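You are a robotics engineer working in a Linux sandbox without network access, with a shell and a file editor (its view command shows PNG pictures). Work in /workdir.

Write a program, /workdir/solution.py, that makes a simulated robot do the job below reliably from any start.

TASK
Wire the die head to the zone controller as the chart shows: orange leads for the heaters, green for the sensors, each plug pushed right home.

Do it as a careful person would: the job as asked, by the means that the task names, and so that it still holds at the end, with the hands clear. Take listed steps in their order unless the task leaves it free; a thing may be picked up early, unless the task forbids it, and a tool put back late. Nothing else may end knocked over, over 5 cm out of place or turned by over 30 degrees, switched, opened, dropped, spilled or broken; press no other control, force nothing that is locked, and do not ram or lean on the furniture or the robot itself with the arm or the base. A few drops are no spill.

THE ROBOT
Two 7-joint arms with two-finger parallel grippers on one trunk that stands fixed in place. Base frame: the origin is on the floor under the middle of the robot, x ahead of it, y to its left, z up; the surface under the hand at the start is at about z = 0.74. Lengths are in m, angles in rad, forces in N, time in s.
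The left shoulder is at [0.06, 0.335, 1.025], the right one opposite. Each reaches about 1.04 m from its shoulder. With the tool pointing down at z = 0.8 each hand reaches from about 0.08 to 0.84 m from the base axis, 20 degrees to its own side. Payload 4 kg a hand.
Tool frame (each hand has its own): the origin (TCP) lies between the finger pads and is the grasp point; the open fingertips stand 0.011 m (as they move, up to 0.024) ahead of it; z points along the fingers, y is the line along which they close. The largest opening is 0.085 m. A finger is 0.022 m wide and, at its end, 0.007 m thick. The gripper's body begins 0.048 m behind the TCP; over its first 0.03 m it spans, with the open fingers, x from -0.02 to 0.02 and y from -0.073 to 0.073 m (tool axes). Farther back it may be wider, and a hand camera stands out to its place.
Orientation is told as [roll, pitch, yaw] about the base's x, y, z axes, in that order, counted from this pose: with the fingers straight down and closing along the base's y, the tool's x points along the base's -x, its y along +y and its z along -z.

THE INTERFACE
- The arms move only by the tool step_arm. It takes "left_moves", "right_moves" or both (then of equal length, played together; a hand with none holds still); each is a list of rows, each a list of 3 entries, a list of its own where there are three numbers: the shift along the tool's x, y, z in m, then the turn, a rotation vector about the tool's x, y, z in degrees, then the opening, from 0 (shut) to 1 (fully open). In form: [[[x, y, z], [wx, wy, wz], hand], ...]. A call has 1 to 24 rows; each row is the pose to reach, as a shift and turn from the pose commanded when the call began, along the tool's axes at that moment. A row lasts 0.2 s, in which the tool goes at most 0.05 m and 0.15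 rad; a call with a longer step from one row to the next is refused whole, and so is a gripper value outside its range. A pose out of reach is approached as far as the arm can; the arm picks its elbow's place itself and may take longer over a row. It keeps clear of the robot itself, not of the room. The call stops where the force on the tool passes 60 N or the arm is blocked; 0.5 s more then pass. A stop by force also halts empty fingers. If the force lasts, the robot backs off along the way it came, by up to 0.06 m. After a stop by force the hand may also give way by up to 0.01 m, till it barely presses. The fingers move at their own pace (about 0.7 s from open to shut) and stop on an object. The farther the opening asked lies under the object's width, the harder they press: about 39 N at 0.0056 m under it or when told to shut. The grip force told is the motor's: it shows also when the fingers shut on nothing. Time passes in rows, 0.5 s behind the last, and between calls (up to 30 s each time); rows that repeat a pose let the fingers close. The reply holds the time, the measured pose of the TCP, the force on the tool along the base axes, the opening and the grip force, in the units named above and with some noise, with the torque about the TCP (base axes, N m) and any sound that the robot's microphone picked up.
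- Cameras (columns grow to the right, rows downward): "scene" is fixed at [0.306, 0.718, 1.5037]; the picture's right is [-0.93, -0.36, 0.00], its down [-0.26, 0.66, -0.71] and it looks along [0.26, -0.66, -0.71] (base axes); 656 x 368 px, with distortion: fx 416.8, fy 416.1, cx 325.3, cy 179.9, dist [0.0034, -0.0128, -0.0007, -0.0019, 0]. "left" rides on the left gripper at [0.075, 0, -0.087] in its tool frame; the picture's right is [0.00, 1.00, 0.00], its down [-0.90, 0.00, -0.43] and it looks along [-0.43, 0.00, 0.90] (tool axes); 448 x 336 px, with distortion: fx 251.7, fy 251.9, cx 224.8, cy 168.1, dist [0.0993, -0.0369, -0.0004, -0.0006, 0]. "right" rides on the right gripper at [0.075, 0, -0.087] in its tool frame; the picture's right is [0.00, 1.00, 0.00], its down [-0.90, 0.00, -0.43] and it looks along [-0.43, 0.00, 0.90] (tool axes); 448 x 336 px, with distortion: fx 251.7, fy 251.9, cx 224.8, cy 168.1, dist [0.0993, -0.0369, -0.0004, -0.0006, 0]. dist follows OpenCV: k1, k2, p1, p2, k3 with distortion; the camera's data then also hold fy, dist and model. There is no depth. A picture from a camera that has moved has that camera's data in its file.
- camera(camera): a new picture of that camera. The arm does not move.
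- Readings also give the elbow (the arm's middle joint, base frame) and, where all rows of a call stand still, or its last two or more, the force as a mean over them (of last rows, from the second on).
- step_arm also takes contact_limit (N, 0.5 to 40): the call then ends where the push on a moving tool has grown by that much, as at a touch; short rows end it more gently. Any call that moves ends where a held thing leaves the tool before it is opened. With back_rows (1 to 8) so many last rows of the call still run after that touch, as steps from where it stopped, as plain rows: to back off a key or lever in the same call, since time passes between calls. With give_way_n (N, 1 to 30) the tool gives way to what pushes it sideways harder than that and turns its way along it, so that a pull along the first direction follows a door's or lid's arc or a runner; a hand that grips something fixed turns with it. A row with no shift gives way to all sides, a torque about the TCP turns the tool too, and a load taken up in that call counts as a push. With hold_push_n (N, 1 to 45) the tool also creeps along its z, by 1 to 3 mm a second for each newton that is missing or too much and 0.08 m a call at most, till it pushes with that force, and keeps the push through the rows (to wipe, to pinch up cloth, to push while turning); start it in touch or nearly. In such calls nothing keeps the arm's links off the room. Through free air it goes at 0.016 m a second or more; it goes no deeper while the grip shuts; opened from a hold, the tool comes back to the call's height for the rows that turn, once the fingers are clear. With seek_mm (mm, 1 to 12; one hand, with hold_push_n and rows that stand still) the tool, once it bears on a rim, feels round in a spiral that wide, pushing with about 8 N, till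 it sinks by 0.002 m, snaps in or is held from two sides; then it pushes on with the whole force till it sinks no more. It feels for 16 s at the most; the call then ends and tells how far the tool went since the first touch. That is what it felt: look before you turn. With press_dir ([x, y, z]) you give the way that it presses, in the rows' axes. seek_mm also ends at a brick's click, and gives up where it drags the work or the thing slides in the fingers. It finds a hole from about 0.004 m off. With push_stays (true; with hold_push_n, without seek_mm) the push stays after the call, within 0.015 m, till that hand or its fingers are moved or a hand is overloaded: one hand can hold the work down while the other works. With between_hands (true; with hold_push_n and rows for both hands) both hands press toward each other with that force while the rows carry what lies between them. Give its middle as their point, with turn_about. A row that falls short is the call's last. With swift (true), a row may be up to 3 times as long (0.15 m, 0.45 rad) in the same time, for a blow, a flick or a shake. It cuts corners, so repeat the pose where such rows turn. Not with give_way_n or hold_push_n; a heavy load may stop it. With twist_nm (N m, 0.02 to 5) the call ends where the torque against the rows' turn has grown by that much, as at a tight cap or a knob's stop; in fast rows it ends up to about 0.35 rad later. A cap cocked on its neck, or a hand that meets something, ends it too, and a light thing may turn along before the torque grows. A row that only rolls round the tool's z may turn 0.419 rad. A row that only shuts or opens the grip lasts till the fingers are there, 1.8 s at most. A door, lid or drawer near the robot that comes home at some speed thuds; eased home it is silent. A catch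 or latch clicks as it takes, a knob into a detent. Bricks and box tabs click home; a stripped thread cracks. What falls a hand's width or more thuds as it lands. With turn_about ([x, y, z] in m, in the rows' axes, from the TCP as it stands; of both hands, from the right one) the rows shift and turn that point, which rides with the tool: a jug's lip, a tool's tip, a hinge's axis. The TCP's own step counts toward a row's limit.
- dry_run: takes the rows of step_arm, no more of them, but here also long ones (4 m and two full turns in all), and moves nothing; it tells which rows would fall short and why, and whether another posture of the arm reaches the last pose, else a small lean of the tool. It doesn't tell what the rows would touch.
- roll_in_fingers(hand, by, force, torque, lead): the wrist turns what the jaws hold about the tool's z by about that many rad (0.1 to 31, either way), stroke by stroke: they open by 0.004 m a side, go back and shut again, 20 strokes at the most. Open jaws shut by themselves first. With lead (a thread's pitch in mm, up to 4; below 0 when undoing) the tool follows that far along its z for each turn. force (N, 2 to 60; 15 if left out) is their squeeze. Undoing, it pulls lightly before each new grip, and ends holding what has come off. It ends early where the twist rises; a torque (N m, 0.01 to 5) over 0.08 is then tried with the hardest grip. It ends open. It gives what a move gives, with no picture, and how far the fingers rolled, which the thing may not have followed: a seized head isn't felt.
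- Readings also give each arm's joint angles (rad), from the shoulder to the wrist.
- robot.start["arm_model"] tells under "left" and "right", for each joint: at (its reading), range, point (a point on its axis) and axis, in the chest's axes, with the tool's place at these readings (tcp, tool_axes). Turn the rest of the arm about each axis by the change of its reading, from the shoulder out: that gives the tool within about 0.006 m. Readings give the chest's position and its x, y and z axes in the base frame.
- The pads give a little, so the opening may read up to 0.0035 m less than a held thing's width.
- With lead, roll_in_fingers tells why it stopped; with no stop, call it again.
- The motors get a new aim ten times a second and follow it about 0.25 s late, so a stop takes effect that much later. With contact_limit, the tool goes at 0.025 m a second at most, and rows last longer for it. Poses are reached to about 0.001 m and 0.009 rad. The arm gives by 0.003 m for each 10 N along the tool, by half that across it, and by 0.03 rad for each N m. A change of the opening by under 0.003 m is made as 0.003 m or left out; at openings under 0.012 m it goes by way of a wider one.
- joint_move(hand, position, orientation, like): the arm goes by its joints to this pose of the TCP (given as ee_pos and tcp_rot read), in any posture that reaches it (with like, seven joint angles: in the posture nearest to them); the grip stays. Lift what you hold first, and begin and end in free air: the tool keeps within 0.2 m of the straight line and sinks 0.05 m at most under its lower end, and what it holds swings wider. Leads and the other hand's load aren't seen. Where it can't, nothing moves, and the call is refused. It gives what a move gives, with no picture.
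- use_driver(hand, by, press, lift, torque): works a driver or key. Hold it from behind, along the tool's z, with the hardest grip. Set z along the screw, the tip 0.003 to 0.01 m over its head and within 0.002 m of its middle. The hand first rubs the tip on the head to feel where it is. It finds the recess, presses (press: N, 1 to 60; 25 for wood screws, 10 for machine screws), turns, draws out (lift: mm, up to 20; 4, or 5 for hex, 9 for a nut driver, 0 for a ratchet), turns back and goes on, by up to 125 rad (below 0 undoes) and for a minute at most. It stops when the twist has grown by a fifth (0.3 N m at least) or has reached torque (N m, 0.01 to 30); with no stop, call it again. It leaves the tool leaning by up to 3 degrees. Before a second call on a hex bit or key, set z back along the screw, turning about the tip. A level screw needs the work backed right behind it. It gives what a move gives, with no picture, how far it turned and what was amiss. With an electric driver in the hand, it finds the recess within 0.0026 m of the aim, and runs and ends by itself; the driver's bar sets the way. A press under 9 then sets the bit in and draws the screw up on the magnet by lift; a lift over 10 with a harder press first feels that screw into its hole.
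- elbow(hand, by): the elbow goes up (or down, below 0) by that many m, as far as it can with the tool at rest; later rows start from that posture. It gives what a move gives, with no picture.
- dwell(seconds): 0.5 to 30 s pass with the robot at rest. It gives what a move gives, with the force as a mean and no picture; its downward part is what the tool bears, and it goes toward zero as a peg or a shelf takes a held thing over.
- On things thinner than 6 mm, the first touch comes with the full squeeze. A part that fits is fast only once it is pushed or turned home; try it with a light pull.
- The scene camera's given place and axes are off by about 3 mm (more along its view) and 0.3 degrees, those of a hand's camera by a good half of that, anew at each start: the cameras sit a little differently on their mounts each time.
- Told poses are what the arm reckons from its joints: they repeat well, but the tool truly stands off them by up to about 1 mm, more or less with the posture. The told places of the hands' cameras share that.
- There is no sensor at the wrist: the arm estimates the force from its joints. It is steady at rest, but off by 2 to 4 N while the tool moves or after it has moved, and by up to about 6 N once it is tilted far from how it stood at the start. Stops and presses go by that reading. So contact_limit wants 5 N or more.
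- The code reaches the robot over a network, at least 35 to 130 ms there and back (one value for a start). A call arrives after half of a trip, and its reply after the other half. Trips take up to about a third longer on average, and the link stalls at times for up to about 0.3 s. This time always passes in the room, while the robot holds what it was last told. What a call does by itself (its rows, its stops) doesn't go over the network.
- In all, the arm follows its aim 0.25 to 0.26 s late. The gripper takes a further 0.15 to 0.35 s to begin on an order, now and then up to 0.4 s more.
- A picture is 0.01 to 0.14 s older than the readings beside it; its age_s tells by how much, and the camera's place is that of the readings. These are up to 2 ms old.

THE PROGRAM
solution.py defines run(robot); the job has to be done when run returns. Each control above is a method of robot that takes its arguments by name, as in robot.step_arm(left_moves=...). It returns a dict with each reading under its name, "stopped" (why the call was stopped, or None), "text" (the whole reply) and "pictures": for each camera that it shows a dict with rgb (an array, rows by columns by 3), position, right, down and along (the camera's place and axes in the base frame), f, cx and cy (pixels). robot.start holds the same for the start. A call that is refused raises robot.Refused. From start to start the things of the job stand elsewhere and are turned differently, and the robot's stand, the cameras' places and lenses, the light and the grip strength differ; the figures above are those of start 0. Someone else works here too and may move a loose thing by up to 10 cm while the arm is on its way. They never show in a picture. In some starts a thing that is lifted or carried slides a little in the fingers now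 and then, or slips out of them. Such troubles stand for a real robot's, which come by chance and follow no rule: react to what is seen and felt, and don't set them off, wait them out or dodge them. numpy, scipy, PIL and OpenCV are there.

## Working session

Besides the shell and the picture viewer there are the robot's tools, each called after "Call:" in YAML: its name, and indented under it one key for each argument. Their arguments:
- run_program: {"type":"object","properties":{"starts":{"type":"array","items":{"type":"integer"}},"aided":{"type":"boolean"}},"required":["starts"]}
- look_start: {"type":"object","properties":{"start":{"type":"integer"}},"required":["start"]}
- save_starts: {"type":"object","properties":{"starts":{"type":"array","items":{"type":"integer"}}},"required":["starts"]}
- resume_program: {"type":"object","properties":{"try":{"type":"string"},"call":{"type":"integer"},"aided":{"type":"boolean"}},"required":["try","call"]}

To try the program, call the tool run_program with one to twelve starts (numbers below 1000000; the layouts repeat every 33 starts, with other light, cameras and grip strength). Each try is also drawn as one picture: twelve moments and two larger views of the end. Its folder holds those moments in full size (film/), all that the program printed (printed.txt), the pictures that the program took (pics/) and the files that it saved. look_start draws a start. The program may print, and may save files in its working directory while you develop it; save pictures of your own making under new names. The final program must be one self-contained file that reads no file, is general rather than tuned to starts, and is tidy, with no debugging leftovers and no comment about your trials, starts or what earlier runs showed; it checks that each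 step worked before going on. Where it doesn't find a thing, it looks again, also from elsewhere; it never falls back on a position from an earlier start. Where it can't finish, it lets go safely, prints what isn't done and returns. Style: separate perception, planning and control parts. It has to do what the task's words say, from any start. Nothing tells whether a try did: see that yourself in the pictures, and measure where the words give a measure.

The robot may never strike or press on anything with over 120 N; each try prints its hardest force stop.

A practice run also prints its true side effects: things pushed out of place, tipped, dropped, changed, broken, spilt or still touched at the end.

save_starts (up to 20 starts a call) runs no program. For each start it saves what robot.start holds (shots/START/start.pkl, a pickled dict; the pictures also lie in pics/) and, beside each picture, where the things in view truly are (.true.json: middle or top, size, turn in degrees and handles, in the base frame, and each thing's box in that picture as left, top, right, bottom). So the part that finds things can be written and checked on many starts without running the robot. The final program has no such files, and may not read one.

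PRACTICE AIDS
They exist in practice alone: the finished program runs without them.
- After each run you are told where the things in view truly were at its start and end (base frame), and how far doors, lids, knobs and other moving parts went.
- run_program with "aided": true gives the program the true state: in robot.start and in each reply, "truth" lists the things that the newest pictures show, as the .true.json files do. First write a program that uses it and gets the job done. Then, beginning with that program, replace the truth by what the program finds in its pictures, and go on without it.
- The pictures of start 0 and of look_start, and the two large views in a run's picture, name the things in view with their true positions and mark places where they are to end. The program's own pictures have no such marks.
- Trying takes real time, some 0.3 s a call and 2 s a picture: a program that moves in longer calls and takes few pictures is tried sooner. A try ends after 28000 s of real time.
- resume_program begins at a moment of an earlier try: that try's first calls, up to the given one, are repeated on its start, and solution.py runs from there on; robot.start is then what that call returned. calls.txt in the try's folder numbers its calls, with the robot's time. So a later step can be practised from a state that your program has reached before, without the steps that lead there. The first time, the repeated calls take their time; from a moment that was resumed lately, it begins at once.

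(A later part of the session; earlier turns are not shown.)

```bash
cd /workdir; cat dev/src/00_head.py dev/src/01_dbg.py dev/src/50_bench.py
```

```text
"""Wires the die head to the zone controller as the chart shows.

Perception finds the socket panels, reads the chart and the labels, and finds the plugs and their cords.
Planning picks the next plug, its socket and a hand with room to grasp it.
Control carries the plug over, pushes it home and checks that it is fast.
Lengths are in m, angles in rad and forces in N; places are in the base frame unless noted.
"""
import functools
import itertools
from dataclasses import dataclass, field, replace

import cv2
import numpy as np
from scipy import ndimage
from scipy.optimize import least_squares, linear_sum_assignment, minimize
from scipy.spatial import cKDTree
from scipy.spatial.transform import Rotation

# ----------------------------------------------------------------------------------------------------------------------
# Dimensions of the parts, and geometry
# ----------------------------------------------------------------------------------------------------------------------

HANDS = ("left", "right")
SIDE = {"left": 1.0, "right": -1.0}
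SHOULDER = {hand: np.array([0.06, SIDE[hand] * 0.335, 1.025]) for hand in HANDS}
UP = np.array([0.0, 0.0, 1.0])
TOOL_DOWN = np.diag([-1.0, 1.0, -1.0])
CAMERA_ON_TOOL = np.array([0.075, 0.0, -0.087])

ROUGH_TABLE_Z = 0.74
SOCKET_HEIGHT = 0.0503
SOCKET_PITCH = 0.046
SOCKET_COUNT = 6
BOX_SIZE = np.array([0.125, 0.30, 0.12])
CORD_WIDTH = 0.004
CORD_LENGTH = 0.53
FULL_OPENING = 0.085


@dataclass(frozen=True, eq=False)
class Kind:
    """A kind of lead. Its plug's frame lies in the middle of the body, with x toward the pins."""
    name: str
    warmth_sign: float
    is_round: bool
    half_width: float
    half_height: float
    pins: tuple
    pin_radius: float
    half_length: float = 0.0138
    pin_length: float = 0.0122
    tail_length: float = 0.0243

    @property
    def other(self):
        return SENSOR if self is HEATER else HEATER


HEATER = Kind("heater", 1.0, True, 0.009, 0.009, (0.0,), 0.0043)
SENSOR = Kind("sensor", -1.0, False, 0.0125, 0.007, (-0.0055, 0.0055), 0.002)
KINDS = (HEATER, SENSOR)


def heading(yaw):
    return np.array([np.cos(yaw), np.sin(yaw), 0.0])


def wrapped(angle):
    return (angle + np.pi) % (2 * np.pi) - np.pi


def turned(yaw=0.0, pitch=0.0, roll=0.0):
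    """Axes rolled about x, then pitched (x rising), then turned about the vertical."""
    return Rotation.from_euler("xyz", [roll, -pitch, yaw]).as_matrix()


def tool_axes(yaw=0.0, lean=0.0):
    """Tool axes with the fingers down, leaning toward the heading `yaw`."""
    return turned(yaw, lean) @ TOOL_DOWN


@dataclass
class Pose:
    position: np.ndarray
    axes: np.ndarray

    def to_base(self, points):
        return np.asarray(points) @ self.axes.T + self.position

    def to_local(self, points):
        return (np.asarray(points) - self.position) @ self.axes

    def shifted(self, shift):
        return Pose(self.position + shift, self.axes)

    def backed(self, distance):
        """A tool's pose, drawn back along its fingers."""
        return self.shifted(-distance * self.axes[:, 2])

    def times(self, other):
        return Pose(self.to_base(other.position), self.axes @ other.axes)

    def inverse(self):
        return Pose(-self.position @ self.axes, self.axes.T)

    def toward(self, other, share):
        turn = Rotation.from_matrix(self.axes.T @ other.axes).as_rotvec()
        return Pose(self.position + share * (other.position - self.position),
                    self.axes @ Rotation.from_rotvec(share * turn).as_matrix())

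    def distance(self, other):
        return float(np.linalg.norm(self.position - other.position))

    def angle(self, other):
        return float(Rotation.from_matrix(self.axes.T @ other.axes).magnitude())

    @property
    def yaw(self):
        return float(np.arctan2(self.axes[1, 0], self.axes[0, 0]))

    @property
    def pitch(self):
        return float(np.arcsin(np.clip(self.axes[2, 0], -1.0, 1.0)))

    @property
    def lean(self):
        """How far a tool's fingers are from pointing straight down."""
        return float(np.arccos(np.clip(-self.axes[2, 2], -1.0, 1.0)))


def camera_at(place, lean):
    """The tool pose that puts the hand's camera at this place."""
    axes = tool_axes(lean=lean)
    return Pose(np.array(place) - axes @ CAMERA_ON_TOOL, axes)


def fingertip_depth(opening):
    """How far the fingertips stand ahead of the TCP; they swing on links 0.057 long."""
    return np.sqrt(0.057 ** 2 - (opening / 2 - 0.0058) ** 2) - 0.0326


def gripper_blocks(opening):
    """The gripper as blocks in the tool frame: three for a finger, then the body with the camera.

    Each block runs between two rectangles (z, x from, x to, y from, y to) and has its mirror image at -y.
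    """
    tip, inner = fingertip_depth(opening), opening / 2
    finger = [(tip, -0.011, 0.011, inner, inner + 0.008), (tip - 0.036, -0.0115, 0.0115, inner, inner + 0.014),
              (tip - 0.046, -0.0175, 0.0175, inner - 0.002, inner + 0.032),
              (-0.062, -0.02, 0.02, 0.45 * inner, 0.065 + 0.2 * inner), (-0.1, -0.02, 0.02, 0.0, 0.06)]
    return np.array([*zip(finger, finger[1:]),
                     ((-0.048, -0.018, 0.018, 0.0, 0.02), (-0.1, -0.02, 0.02, 0.0, 0.04)),
                     ((-0.1, -0.04, 0.04, 0.0, 0.042), (-0.25, -0.04, 0.04, 0.0, 0.042)),
                     ((-0.082, -0.056, -0.03, 0.0, 0.02), (-0.12, -0.056, -0.03, 0.0, 0.02)),
                     ((-0.084, 0.065, 0.098, 0.0, 0.017), (-0.12, 0.04, 0.098, 0.0, 0.017)),
                     ((-0.135, 0.04, 0.082, 0.0, 0.05), (-0.172, 0.04, 0.082, 0.0, 0.05))])


def gripper_gap(tool, opening, points):
    """About how near the points come to the gripper and to the space between its fingers; below 0 if inside."""
    local = tool.to_local(points)
    x, y, z = local[np.all(np.abs(local - (0.0, 0.0, -0.1)) < (0.13, 0.11, 0.17), axis=1)].T
    gap = 0.03
    for front, back in gripper_blocks(opening):
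        share = np.clip((z - front[0]) / (back[0] - front[0]), 0.0, 1.0)
        _, x_from, x_to, _, y_to = front[:, None] + share * (back - front)[:, None]
        beyond = np.max([z - front[0], back[0] - z, x_from - x, x - x_to, np.abs(y) - y_to], axis=0)
        gap = beyond.min(initial=gap)
    return gap


def round_part(*ends):
    """The corners of a round part that runs along x between these (x, radius)."""
    angles = np.linspace(0, 2 * np.pi, 12, endpoint=False)
    return np.array([(x, radius * np.cos(angle), radius * np.sin(angle)) for x, radius in ends for angle in angles])


@functools.cache
def plug_body(kind):
    """The corners of a plug's body, in the plug's frame."""
    corners = round_part((-1, 1), (1, 1)) if kind.is_round else np.array(list(itertools.product((-1, 1), repeat=3)))
    return corners * (kind.half_length, kind.half_width, kind.half_height)


def lowest_point(kind, pose):
    """The height of a plug's lowest point, on its body or at the tips of its pins."""
    tips = round_part((kind.half_length + kind.pin_length, kind.pin_radius))
    return pose.to_base(np.r_[plug_body(kind), tips])[:, 2].min()


@functools.cache
def plug_tail(kind):
    """The corners of the black boot behind a plug's body, and those of the first bit of cord."""
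    return (round_part((-kind.half_length, 0.0039), (-kind.tail_length, 0.0027)),
            round_part((-kind.tail_length, CORD_WIDTH / 2), (-kind.tail_length - 0.006, CORD_WIDTH / 2)))


class Trouble(Exception):
    """Something that the job needs can't be found or done."""


import pickle, time, os, traceback
np.set_printoptions(precision=4, suppress=True, linewidth=220)
VERBOSE = True
TEST_PUSH = ()
DBG = {"file": None, "log": [], "t": 0.0, "n": 0, "truth": [], "notes": []}
def debug(*a):
    if DBG["file"] == "off": return
    print("[%.0f #%d]" % (DBG["t"], DBG["n"]), *[round(float(x), 4) if isinstance(x, (float, np.floating)) else x for x in a], file=DBG["file"], flush=True)
def note(tag, data):
    DBG["notes"].append((DBG["n"], tag, pickle.dumps(plain(data))))
def plain(x):
    if isinstance(x, Pose): return ("pose", x.position, x.axes)
    if isinstance(x, Kind): return x.name
    if isinstance(x, (list, tuple)): return [plain(y) for y in x]
    if isinstance(x, dict): return {k: plain(y) for k, y in x.items()}
    return x
class Spy:
    def __init__(s, robot):
        s.robot, s.start, s.Refused = robot, robot.start, robot.Refused
        DBG["file"] = open("dbg.txt", "w")
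    def __getattr__(s, name):
        def call(**kw):
            r = getattr(s.robot, name)(**kw)
            DBG["n"] += 1
            DBG["t"] = r.get("t", DBG["t"])
            if name == "camera": DBG["truth"] = r.get("truth", [])
            e = {k: v for k, v in r.items() if k not in ("pictures", "truth")}
            if name == "camera": e["truth"] = r.get("truth", []); e["pictures"] = {c: {k: v for k, v in p.items() if k != "rgb"} for c, p in r["pictures"].items()}
            DBG["log"].append((DBG["n"], name, kw, e))
            if r.get("stopped") or r.get("heard"): debug("  ~", name, r.get("stopped"), r.get("heard"))
            return r
        return call
def dump():
    pickle.dump({"log": DBG["log"], "notes": DBG["notes"]}, open("log.pkl", "wb"))
def truth_of(kind, place):
    T = [t for t in DBG["truth"] if t["name"].endswith(kind.name + " plug")]
    return min(T, key=lambda t: np.linalg.norm(np.array(t["centre"]) - place)) if T else None
def versus(kind, pose):
    t = truth_of(kind, pose.position)
    if t is None: return ""
    return "truth-est %s yaw %.0f tilt %s" % (np.round(pose.to_local(t["centre"]) * 1000, 1), np.degrees(wrapped(np.radians(t["yaw"] + 90) - pose.yaw)), t.get("tilt"))


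# ----------------------------------------------------------------------------------------------------------------------
# Perception: what is known of the bench
# ----------------------------------------------------------------------------------------------------------------------

@dataclass(eq=False)
class Socket:
    """`partner` is the socket that the chart joins it to."""
    kind: Kind
    pose: Pose
    name: str
    partner: "Socket" = None
    plug: "Plug" = None
    extra_pushes: int = 0
    is_checked: bool = False

    def plug_pose(self, way_out=0.0):
        """Where its plug is, when that much short of being home."""
        return self.pose.shifted((0.0015 - self.kind.half_length - way_out) * self.pose.axes[:, 0])

    def way_out(self, pose):
        return -self.plug_pose().to_local(pose.position)[0]


@dataclass(eq=False)
class Plug:
    """`partner` is the plug at the other end of its lead, and `cord` the line that its cord is seen to follow."""
    kind: Kind
    pose: Pose
    partner: "Plug" = None
    socket: Socket = None
    cord: np.ndarray = None
    is_seen: bool = True
    close_pose: Pose = None
    failed_grips: list = field(default_factory=list)
    times_shifted: int = 0

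    def follow(self, pose):
        """Takes the pose seen from afar, but trusts an earlier close look as to which end has the pins."""
        close = self.close_pose
        is_reversed = close and close.distance(pose) < 0.008 and close.axes[:, 0] @ pose.axes[:, 0] < -0.7
        self.pose = Pose(pose.position, pose.axes @ turned(np.pi)) if is_reversed else pose

    def surface(self):
        kind = self.kind
        body = np.array(list(itertools.product(np.linspace(-1, 1, 5), (-1, 0, 1), (-1, 1))))
        ends = [[-kind.tail_length, 0.0, 0.003], [kind.half_length + kind.pin_length, 0.0, 0.0]]
        return self.pose.to_base(np.r_[body * (kind.half_length, kind.half_width, kind.half_height), ends])


class Bench:
    """The sockets, the plugs and the cords. `middle` lies between the panels, level with the sockets."""

    def __init__(self, panels, chart):
        self.panels = panels
        self.middle = panels[0].pose.toward(panels[1].pose, 0.5)
        self.table_z = self.middle.position[2] - SOCKET_HEIGHT
        self.box_points = np.concatenate([panel.surface() for panel in panels])
        self.sockets = [Socket(socket_kind(index), panel.socket(index),
                               f"{socket_kind(index).name} socket {index // 2 + 1} of the {name}")
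                        for panel, name in zip(panels, ("controller", "die head")) for index in range(SOCKET_COUNT)]
        for (zone, part), offset in itertools.product(chart, (0, 1)):
            first, second = self.sockets[2 * zone + offset], self.sockets[SOCKET_COUNT + 2 * part + offset]
            first.partner, second.partner = second, first
        self.plugs = []
        self.cords = dict.fromkeys(KINDS, np.zeros((0, 3)))

    def loose_plugs(self, kind=None):
        return [plug for plug in self.plugs if not plug.socket and kind in (None, plug.kind)]

    def across(self, pose):
        """How far something lies to the left of the middle."""
        return self.middle.to_local(pose.position)[1]

    def is_pinned(self, plug):
        """Tells whether the loose cord of another lead lies on this plug, so that it would be carried along."""
        cords = [other.cord for other in self.loose_plugs() if other not in (plug, plug.partner)]
        x, y, z = Pose(plug.pose.position, turned(plug.pose.yaw)).to_local(np.concatenate([np.zeros((0, 3)), *cords])).T
        return bool(np.any((np.abs(x) < plug.kind.tail_length) & (np.abs(y) < plug.kind.half_width)
                           & (z > 0.002) & (z < plug.kind.half_height + 0.008)))

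    def hide_fixtures(self, view):
        for panel in self.panels:
            view.cover(panel.corners())
        for plug in self.plugs:
            if plug.socket:
                view.cover(plug.pose.to_base(1.3 * plug_body(plug.kind)))

    def check_sockets(self, views):
        """Takes a plug for loose again where the views show its socket empty."""
        for socket in self.sockets:
            if socket.plug:
                back = socket.plug_pose().to_base([[-0.01, y, socket.kind.half_height] for y in (-0.005, 0.0, 0.005)])
                shares = [colour_share(view.sample(view.warmth, back), socket.kind).max()
                          for view in views if view.sees(back).all()]
                if shares and np.median(shares) < 0.3:
                    debug("EMPTY", socket.name, shares)  #DBG
                    socket.plug.socket, socket.plug, socket.extra_pushes = None, None, 0

    def track_plugs(self, views):
        """Matches the plugs that lie in these views to the known ones. Tells whether all of them are found."""
        sightings = find_loose_plugs(views, self.table_z, self.loose_plugs(),
                                     lambda kind, place: -0.45 < self.middle.to_local(place)[0] < 0.2)
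        for kind in KINDS:
            loose, seen = self.loose_plugs(kind), [sighting for sighting in sightings if sighting.kind is kind]
            costs = np.full((len(loose), len(seen) + len(loose)), 1.25)
            for (row, plug), (column, sighting) in itertools.product(enumerate(loose), enumerate(seen)):
                costs[row, column] = np.sqrt(plug.pose.distance(sighting.pose)) + 2.5 * sighting.misfit
            rows, columns = linear_sum_assignment(costs)
            for row, column in zip(rows, columns):
                loose[row].is_seen = column < len(seen)
                if loose[row].is_seen:
                    if loose[row].pose.distance(seen[column].pose) > 0.01 or seen[column].misfit > 0.25: debug("moved", self.plugs.index(loose[row]), self.middle.to_local(loose[row].pose.position)[:2], self.middle.to_local(seen[column].pose.position)[:2], round(np.degrees(seen[column].pose.yaw)), seen[column].misfit, "EDGE" * int(is_on_edge(seen[column].pose)), "UP %.0f %.0f" % ((seen[column].pose.position[2] - self.table_z - kind.half_height) * 1000, np.degrees(seen[column].pose.pitch)) if seen[column].pose.pitch else "")  #DBG
                    loose[row].follow(seen[column].pose)
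            new = [sighting for column, sighting in enumerate(seen) if column not in columns and sighting.misfit < 0.3]
            missing = SOCKET_COUNT - sum(plug.kind is kind for plug in self.plugs)
            self.plugs += [Plug(kind, sighting.pose) for sighting in sorted(new, key=lambda new: new.misfit)[:missing]]
        return len(self.plugs) == len(self.sockets) and all(plug.is_seen for plug in self.loose_plugs())

    def track_cords(self, views):
        self.cords = find_cords(views, self.middle.shifted(-SOCKET_HEIGHT * UP), self.loose_plugs())
        for plug in self.loose_plugs():
            plug.cord = trace_cord(self.cords, plug.kind, plug.pose)

    def pair_plugs(self):
        """Finds out which plugs share a lead."""
        for kind in KINDS:
            all_known = sum(plug.kind is kind for plug in self.plugs) == SOCKET_COUNT
            single = [plug for plug in self.loose_plugs(kind) if not plug.partner]
            doubts = {pair: pairing_doubt(*pair) for pair in itertools.permutations(single, 2)}
            pairings = [list(zip(order[::2], order[1::2])) for order in itertools.permutations(single)]
            for first, second in min(pairings, key=lambda pairs: sum(doubts[pair] for pair in pairs)):
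                debug("pair", self.plugs.index(first), self.plugs.index(second), round(self.across(first.pose), 3), round(self.across(second.pose), 3), doubts[first, second], len(first.cord), len(second.cord))  #DBG
                if all_known or doubts[first, second] < 1.2:
                    first.partner, second.partner = second, first


def seated_way_out(view, socket):
    """How far a plug stands out of its socket in a view from above; None where no plug is seen there."""
    view.cover(socket_plate(socket.pose))
    patch = PlugPatch(view, socket.kind, socket.plug_pose().position)
    guess = min(np.arange(-0.002, 0.014, 0.002), key=lambda out: patch.outline_misfit(socket.plug_pose(out)))
    pose = fit_plug([patch], socket.plug_pose(guess), x=0.003)
    if abs(socket.way_out(pose)) > 0.0015 or patch.outline_misfit(pose) > 0.15: debug("inspect", socket.name, (socket.way_out(pose) * 1000).round(1), patch.outline_misfit(pose), patch.share_in_view(pose), versus(socket.kind, socket.plug_pose()))  #DBG
    is_seen = patch.outline_misfit(pose) < 0.35 and patch.share_in_view(pose) > 0.3
    return socket.way_out(pose) if is_seen else None


def seated_ways_out(view, sockets):
    """The same for all of a panel's sockets, less the small error of the view that they have in common."""
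    ways = [seated_way_out(view, socket) for socket in sockets]
    common = np.clip(np.median([way or 0.0 for way in ways]), -0.0005, 0.0008)
    return [None if way is None else way - common for way in ways]
```

```bash
cd /workdir; cat dev/src/60_plan.py
```

```text
# ----------------------------------------------------------------------------------------------------------------------
# Planning
# ----------------------------------------------------------------------------------------------------------------------

LEANS = np.radians([12.0, 22.0, 33.0])
SPARE_OPENING = 0.014
THUMB_OPENING = 0.011
EASY_SPAN, WIDEST_SPAN = 0.8 * CORD_LENGTH, 0.87 * CORD_LENGTH
SHIFT_COST = 1.8
# Where the fingers may come down, ahead of and beside the place where they are to shut.
ENTRIES = ([(ahead, 0.0) for ahead in (0.0, -0.015, 0.02, -0.03, 0.035, -0.045, -0.06, -0.08, -0.1)]
           + list(itertools.product((0.0, -0.03, -0.06), (-0.025, 0.025, -0.045, 0.045))))


@dataclass(eq=False)
class Grip:
    """A way to take hold of a plug or its cord.

    The tool comes down at `entry` from its pose, slides in under any cords that hang there, and shuts on `width`.
    """
    tool: Pose
    entry: np.ndarray
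    width: float
    risk: float

    @property
    def cost(self):
        return 2 * self.risk

    @property
    def is_on_cord(self):
        return self.width == CORD_WIDTH

    def way_in(self):
        entry = self.tool.shifted(self.entry)
        return [entry.backed(0.09), entry.backed(0.02), entry, self.tool.shifted(self.entry[2] * UP), self.tool]

    def way_out(self):
        entry = self.tool.shifted(self.entry * (1, 1, 0) + 0.005 * UP)
        return [self.tool.shifted(0.005 * UP), entry, entry.backed(0.04)]


@dataclass(eq=False)
class Move:
    """A hand takes a plug into `socket` or, with none, to a better place on the table. The tool lets go at `end`."""
    plug: Plug
    hand: str
    grip: Grip
    end: Pose
    socket: Socket
    cost: float


def pinch_pose(place, yaw, lean, width, floor):
    """The tool pose that has this place between the pads, with the fingertips just clear of the floor."""
    axes = tool_axes(yaw, lean)
    ahead = fingertip_depth(width) - (place[2] - floor - 0.0012 - 0.011 * abs(np.sin(lean))) / np.cos(lean)
    return Pose(place - ahead * axes[:, 2], axes)


def upright_size(kind, pose):
    """A plug's width and height as it lies."""
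    size = 2 * kind.half_width, 2 * kind.half_height
    return size[::-1] if is_on_edge(pose) else size


def body_pinch(kind, pose, lean, yaw=0.0):
    """The tool pose that holds a plug just behind its middle, so that the fingers stay clear of the panel."""
    width, height = upright_size(kind, pose)
    place = pose.to_base([-0.004, 0.0, 0.0])
    return pinch_pose(place, pose.yaw + yaw, lean + pose.pitch * np.cos(yaw), width, place[2] - height / 2)


def thumb_pose(socket, way_out, lean):
    """The tool pose in which the fingertips, astride the boot, touch the back of a plug in this socket."""
    axes = tool_axes(socket.pose.yaw, lean)
    back = socket.plug_pose(way_out).to_base([-socket.kind.half_length, 0.0, -0.002])
    return Pose(back - axes @ (-0.011, 0.0, fingertip_depth(THUMB_OPENING)), axes)


def strain(hand, *tools):
    """The cost of reaching these tool poses in turn: small in the middle of the arm's range and very large beyond it."""
    cost = 0.0
    for tool, yaw in zip(tools, np.abs(np.unwrap([wrapped(tool.yaw + np.pi) for tool in tools]))):
        stretch = np.linalg.norm(tool.backed(0.31).position - SHOULDER[hand])
        cost += (0.3 * stretch + 2 * max(0.0, stretch - 0.66) + 200 * max(0.0, stretch - 0.725)
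                 + tool.lean * (0.3 + 20 * max(0.0, 0.49 - stretch)) + 0.1 * yaw + 10 * max(0.0, yaw - 2.2))
    return cost


def carried(tool, pose, goal):
    """Where the tool is once it has carried what it holds from `pose` to `goal`."""
    return goal.times(pose.inverse()).times(tool)


class Surroundings:
    """What a hand has to mind near one plug: the boxes, the other plugs and the other cords."""

    def __init__(self, bench, plug):
        self.table_z = bench.table_z
        self.solids = np.concatenate([bench.box_points] + [other.surface() for other in bench.plugs if other.socket])
        self.is_pinned = bench.is_pinned(plug)
        others = [other for other in bench.loose_plugs() if other is not plug]
        alike, unlike = [np.concatenate([bench.cords[kind], *[other.cord for other in others if other.kind is kind]])
                         for kind in (plug.kind, plug.kind.other)]
        self.cords = np.concatenate([alike[cKDTree(plug.cord[:20]).query(alike)[0] > 0.009], unlike])
        # Just behind a seated plug, its cord can't give way.
        roots = [self.cords[np.linalg.norm(self.cords - other.pose.position, axis=1) < 0.055]
                 for other in bench.plugs if other.socket]
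        self.plugs = np.concatenate([np.zeros((0, 3)), *[root[root[:, 2] > self.table_z + 0.03] for root in roots],
                                     *[other.surface() for other in others]])

    def risk(self, tool, opening, cords):
        """0 where the hand has room, 1 where it meets a cord, more where it meets a plug or a box."""
        return (np.clip((0.006 - gripper_gap(tool, opening, cords)) / 0.006, 0.0, 1.0)
                + 2 * np.clip((0.003 - gripper_gap(tool, opening, self.plugs)) / 0.004, 0.0, 1.0)
                + 100 * (gripper_gap(tool, opening, self.solids) < 0.004))

    def best_grip(self, tool, width, height):
        """The least risky way in to this tool pose, round a thing of this width and height."""
        opening, grips = width + SPARE_OPENING, []
        if gripper_gap(tool, opening, self.solids) < 0.004:
            return Grip(tool, np.zeros(3), width, 100.0)
        low = self.cords[self.cords[:, 2] < self.table_z + height + 0.002]
        for ahead, beside in ENTRIES:
            slide = np.hypot(ahead, beside)
            risk = 5 * slide + 0.1 * (beside != 0)
            if risk < min((grip.risk for grip in grips), default=np.inf):
                entry = turned(tool.yaw + np.pi) @ (ahead, beside, height + 0.003 if beside else 0.005)
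                on_the_way = max(self.risk(tool.shifted(share * entry), opening, low) for share in (0.0, 0.5))
                risk += self.risk(tool.shifted(entry), opening, self.cords) + (1 + 15 * slide) * on_the_way
                grips.append(Grip(tool, entry, width, risk))
        return min(grips, key=lambda grip: grip.risk)


def body_grips(plug, surroundings, yaw=0.0):
    grips = [surroundings.best_grip(body_pinch(plug.kind, plug.pose, lean, yaw), *upright_size(plug.kind, plug.pose))
             for lean in LEANS]
    return [replace(grip, risk=grip.risk + surroundings.is_pinned) for grip in grips]


def pin_grips(plug, surroundings):
    """Grips on the pins, which may stand clear where another plug touches the body."""
    kind, pose = plug.kind, plug.pose
    if is_on_edge(pose) or pose.pitch:
        return []
    place, width = pose.to_base([kind.half_length + kind.pin_length, 0.0, 0.0]), 2 * (kind.pins[-1] + kind.pin_radius)
    tools = [pinch_pose(place, pose.yaw + turn, lean, width, surroundings.table_z)
             for turn, lean in ((0.0, 0.0), (np.pi, 0.0), (np.pi, LEANS[0]))]
    grips = [surroundings.best_grip(tool, width, kind.half_height + kind.pin_radius) for tool in tools]
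    return [replace(grip, risk=grip.risk + surroundings.is_pinned + 0.3) for grip in grips]


def cord_grips(plug, surroundings):
    """Grips on the cord behind a plug, the best first, each with the cord's pose and its length from the plug."""
    grips = []
    for index in range(2, min(len(plug.cord) - 2, 24), 3):
        place, way = plug.cord[index], plug.cord[index - 2] - plug.cord[index + 2]
        yaw = np.arctan2(way[1], way[0])
        length = plug.kind.tail_length + np.linalg.norm(np.diff(plug.cord[:index + 1], axis=0), axis=1).sum()
        floor = max(surroundings.table_z - 0.001, place[2] - 0.012)
        for turn, lean in itertools.product((0.0, np.pi), (0.05, LEANS[1])):
            grip = surroundings.best_grip(pinch_pose(place, yaw + turn, lean, CORD_WIDTH, floor), CORD_WIDTH, 0.004)
            if grip.risk < 100:
                grips.append((grip, Pose(np.r_[place[:2], floor], turned(yaw)), length))
    return sorted(grips, key=lambda entry: entry[0].cost + 3 * entry[2])


def ferry_strain(kind, pose, socket):
    """The least strain with which one hand takes a plug from this pose to the socket."""
    flat = Pose(pose.position, turned(pose.yaw))
    tools = [body_pinch(kind, flat, lean) for lean in LEANS]
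    return min(strain(hand, tool, carried(tool, flat, socket.plug_pose())) for hand in HANDS for tool in tools)


def lead_openings(bench, lead, socket):
    """The ways to begin a lead that is to join this socket to its partner.

    Each is a plug, its socket, the strain of taking it there, and the further cost for the whole lead. The first
    plug should not drag its partner along, nor cross it, since the twisted cord would lift the partner.
    """
    openings = []
    for (plug, other), goal in itertools.product(itertools.permutations(lead), (socket, socket.partner)):
        side = np.sign(bench.across(plug.pose) - bench.across(other.pose))
        crossing = np.clip(1.0 - side * (bench.across(goal.pose) - bench.across(other.pose)) / 0.05, 0.0, 1.0)
        ends_twisted = side * (bench.across(goal.pose) - bench.across(goal.partner.pose)) < 0
        drag = max(0.0, goal.plug_pose().distance(other.pose) - EASY_SPAN)
        ways = plug.pose.distance(goal.pose) ** 2 + other.pose.distance(goal.partner.pose) ** 2
        cost = 4.5 * crossing + 0.4 * ends_twisted + 15 * drag + 2 * ways
        openings.append((plug, goal, min(ferry_strain(plug.kind, plug.pose, goal), 2.5),
                         cost + min(ferry_strain(plug.kind, other.pose, goal.partner), 2.5)))
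    return openings


def hanging_cord(socket):
    """The line along which the cord will hang from this socket to its partner, and down to the table in between."""
    first, second = (end.plug_pose().to_base([-end.kind.tail_length, 0.0, 0.0]) for end in (socket, socket.partner))
    half_span, along = (first - second) / 2, np.sin(np.linspace(-np.pi / 2, np.pi / 2, 61))[:, None]
    bulge = np.sqrt(max(0.0, (0.444 * CORD_LENGTH) ** 2 - half_span @ half_span)) * socket.pose.axes[:, 0]
    return second + (1 + along) * half_span - (1 - along ** 2) ** 0.85 * (bulge + 0.9 * SOCKET_HEIGHT * UP)


def cover(plug, socket):
    """About 1 where the cord of this socket will hang in the way of a hand at the plug; more where it hangs low."""
    cord = hanging_cord(socket)
    nearness = np.clip((0.05 - np.linalg.norm((cord - plug.pose.position)[:, :2], axis=1)) / 0.025, 0.0, 1.0)
    return np.max(nearness * (0.7 + 0.7 * (socket.pose.position[2] - cord[:, 2]) / SOCKET_HEIGHT))


def hindrance(plug, lead):
    """From 0 to 1, how much another lead that lies on the table is in the way of a hand at this plug."""
    points = np.concatenate([part for other in lead for part in (other.cord, other.surface())])
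    opening = upright_size(plug.kind, plug.pose)[0] + SPARE_OPENING
    return np.clip((0.004 - gripper_gap(body_pinch(plug.kind, plug.pose, LEANS[0]), opening, points)) / 0.006, 0.0, 1.0)


def next_connections(bench):
    """The plugs that may go in next, each with its socket and a cost.

    A begun lead is finished first. The others get their sockets and their order so that the plugs have short ways,
    a lead that is in the way of another goes before it, and few finished cords come to hang over those that are left.
    """
    paired = [plug for plug in bench.loose_plugs() if plug.partner]
    leads = [(plug, plug.partner) for plug in paired
             if not plug.partner.socket and bench.across(plug.pose) > bench.across(plug.partner.pose)]
    sockets = bench.sockets[:SOCKET_COUNT]
    free = [socket for socket in sockets if not socket.plug and not socket.partner.plug]
    openings = {(lead, socket): lead_openings(bench, lead, socket)
                for lead, socket in itertools.product(leads, free) if lead[0].kind is socket.kind}
    covers = {(plug, socket): cover(plug, socket) for plug, socket in itertools.product(paired, sockets)}
    hindrances = {(lead, other): sum(hindrance(plug, other) for plug in lead)
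                  for lead, other in itertools.permutations(leads, 2)}

    @functools.cache
    def totals(leads_left, sockets_left):
        """For each lead and socket that may come next, the least cost of all that is left."""
        costs = {}
        for (lead, socket), ways in openings.items():
            if lead in leads_left and socket in sockets_left:
                over = [sum(covers[plug, taken] for taken in sockets if taken not in sockets_left) for plug in lead]
                costs[lead, socket] = (min(first + further for _, _, first, further in ways)
                                       + sum(0.5 * count + 0.4 * count ** 2 for count in over)
                                       + 1.5 * sum(hindrances[lead, other] for other in leads_left - {lead})
                                       + min(totals(leads_left - {lead}, sockets_left - {socket}).values(), default=0))
        return costs

    begun = [plug for plug in paired if plug.partner.socket]
    connections = [(plug, plug.partner.socket.partner, -3.5) for plug in begun]
    costs = totals(frozenset(leads), frozenset(free))
    for (lead, socket), total in costs.items():
        least = min(further for *_, further in openings[lead, socket])
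        cost = 3 * (total - min(costs.values())) + 1.5 * sum(covers[plug, socket] for plug in begun)
        for plug, goal, _, further in openings[lead, socket]:
            is_in_the_way = any(plug.pose.distance(other.pose) < 0.04 for other in begun)
            connections.append((plug, goal, further - least + (0.3 * cost - 3.0 if is_in_the_way else cost)))
    return connections


def place_cost(bench, plug, socket, surroundings, pose):
    """How awkward it would be to take a plug on from this pose to its socket."""
    span = pose.distance(plug.partner.pose)
    is_twisted = ((bench.across(pose) - bench.across(plug.partner.pose))
                  * (bench.across(socket.pose) - bench.across(socket.partner.pose)) < 0)
    tool = body_pinch(plug.kind, pose, LEANS[0])
    return (2 * pose.distance(plug.pose) + ferry_strain(plug.kind, pose, socket) + 0.3 * is_twisted
            + 6 * max(0.0, span - EASY_SPAN) + 100 * (span > WIDEST_SPAN)
            + min(surroundings.risk(tool, 2 * plug.kind.half_width + 0.03, surroundings.cords), 3.0))


def swept_plugs(bench, plug, pose):
    """About how many other loose plugs a plug's cord passes over while the plug is lifted to this pose."""
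    fan = np.float32([plug.pose.position, pose.position, plug.cord[:20][-1]])[:, :2].copy()
    return sum(np.clip(1.0 + cv2.pointPolygonTest(fan, other.pose.position[:2], True) / 0.02, 0.0, 1.0)
               for other in bench.loose_plugs() if other is not plug)


def pulling_moves(bench, plug, socket, surroundings):
    """Moves that draw an awkwardly lying plug along the table by its cord."""
    moves = []
    for grip, cord, length in cord_grips(plug, surroundings)[:10]:
        pulls = []
        for turn, distance in itertools.product((-0.6, -0.3, 0.0, 0.3, 0.6), (0.07, 0.11, 0.15, 0.2)):
            way = heading(cord.yaw + turn)
            goal = Pose(np.r_[(cord.position - distance * way)[:2], bench.table_z + 0.004], turned(cord.yaw + turn))
            end = carried(grip.tool, cord, goal)
            if (bench.middle.to_local(goal.position)[0] > -0.32
                    and goal.distance(plug.partner.pose) + length < WIDEST_SPAN + 0.04):
                pose = lying_pose(plug.kind, goal.position + length * way, goal.yaw, bench.table_z)
                in_the_way = np.mean([surroundings.risk(grip.tool.toward(end, share).shifted(0.012 * UP), CORD_WIDTH,
                                                        surroundings.cords) for share in (0.4, 0.7, 1.0)])
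                pulls.append((0.3 * abs(turn) + in_the_way + place_cost(bench, plug, socket, surroundings, pose), end))
        for hand in HANDS if pulls else ():
            cost, end = min(((cost + strain(hand, grip.tool, end), end) for cost, end in pulls), key=lambda way: way[0])
            moves.append(Move(plug, hand, grip, end, None, cost + grip.cost + 0.4 + 3 * length))
    return moves


def relaying_moves(bench, plug, socket, surroundings):
    """Moves that lift an awkwardly lying plug to a better place. One that stands on edge is tipped over there."""
    grid = itertools.product(np.arange(-0.25, -0.07, 0.035), np.arange(-0.45, 0.46, 0.03))
    poses = [lying_pose(plug.kind, bench.middle.to_base([x, y, 0.0]), bench.middle.yaw, bench.table_z) for x, y in grid]
    least_way = 0.04 + 0.05 * min(plug.times_shifted, 2)
    places = sorted(((place_cost(bench, plug, socket, surroundings, pose) + swept_plugs(bench, plug, pose), pose)
                     for pose in poses if pose.distance(plug.pose) > least_way), key=lambda place: place[0])[:20]
    held = Pose(plug.pose.position, turned(plug.pose.yaw, plug.pose.pitch))
    roll, rise = (0.78 * (-1) ** plug.times_shifted, 0.02) if is_on_edge(plug.pose) else (0.0, 0.0)
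    moves = []
    for grip in body_grips(plug, surroundings) + body_grips(plug, surroundings, np.pi) + pin_grips(plug, surroundings):
        ends = [(cost + 0.3 * abs(yaw),
                 carried(grip.tool, held, Pose(pose.position + rise * UP, turned(pose.yaw + yaw, roll=roll))))
                for (cost, pose), yaw in itertools.product(places, (0.0, -1.2, 1.2))]
        for hand in HANDS if grip.risk < 100 else ():
            cost, end = min(((cost + strain(hand, grip.tool, end), end) for cost, end in ends), key=lambda way: way[0])
            moves.append(Move(plug, hand, grip, end, None, cost + grip.cost))
    return moves


def plan_moves(bench):
    """The sensible next moves, the most promising first."""
    moves = []
    for plug, socket, order_cost in sorted(next_connections(bench), key=lambda connection: connection[2]):
        if len(moves) > 12 and order_cost + 0.3 > min(move.cost for move in moves):
            break
        surroundings = Surroundings(bench, plug)
        options = []
        for grip, hand in itertools.product([] if is_on_edge(plug.pose) else body_grips(plug, surroundings), HANDS):
            end = carried(grip.tool, Pose(plug.pose.position, turned(plug.pose.yaw, plug.pose.pitch)),
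                          socket.plug_pose())
            options.append(Move(plug, hand, grip, end, socket, grip.cost + strain(hand, grip.tool, end)))
        if plug.failed_grips or min((move.cost for move in options), default=np.inf) > SHIFT_COST:
            options += relaying_moves(bench, plug, socket, surroundings)
            if plug.failed_grips or not options or not is_on_edge(plug.pose):
                options += pulling_moves(bench, plug, socket, surroundings)
        for move in options:
            alike = sum(0.8 + 0.5 * (np.linalg.norm(failed.entry - move.grip.entry) < 0.01)
                        for failed in plug.failed_grips if failed.tool.distance(move.grip.tool) < 0.02)
            move.cost += order_cost + alike + 0.2 * len(plug.failed_grips) + 3 * (not plug.is_seen)
            move.cost += 0.0 if move.socket else 0.5 * plug.times_shifted
        moves += options
    return sorted((move for move in moves if move.cost < 20), key=lambda move: move.cost)


def easiest_push(socket):
    """The hand and the lean with which a plug in this socket is most easily pushed."""
    return min(itertools.product(HANDS, LEANS), key=lambda way: strain(way[0], thumb_pose(socket, 0.0, way[1])))


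def lifted(bench, tool):
    """The pose above this one at which a plug is carried, in front of the boxes."""
    too_far = max(0.0, bench.middle.to_local(tool.position)[0] + 0.06)
    return tool.shifted((bench.table_z + 0.115 - tool.position[2]) * UP - too_far * bench.middle.axes[:, 0])


def route(bench, move):
    """The tool poses by which a move takes what it holds to just short of its end."""
    way_out = move.grip.way_out()
    if move.grip.is_on_cord:
        return [*way_out[:2], move.end.shifted(0.012 * UP)]
    if move.socket:
        over_end = move.end.shifted(0.08 * UP - 0.035 * move.socket.pose.axes[:, 0])
        return [*way_out, lifted(bench, way_out[-1]), over_end]
    return [*way_out, lifted(bench, way_out[-1]), lifted(bench, move.end), move.end.shifted(0.02 * UP)]


def survey_stations(bench, stations):
    """For each camera place (x, y, z, lean) on the left, the tool poses of the two hands, mirrored about the middle."""
    return [{hand: [bench.middle.times(camera_at([x, SIDE[hand] * y, z], np.radians(lean)))] for hand in HANDS}
            for x, y, z, lean in stations]
```

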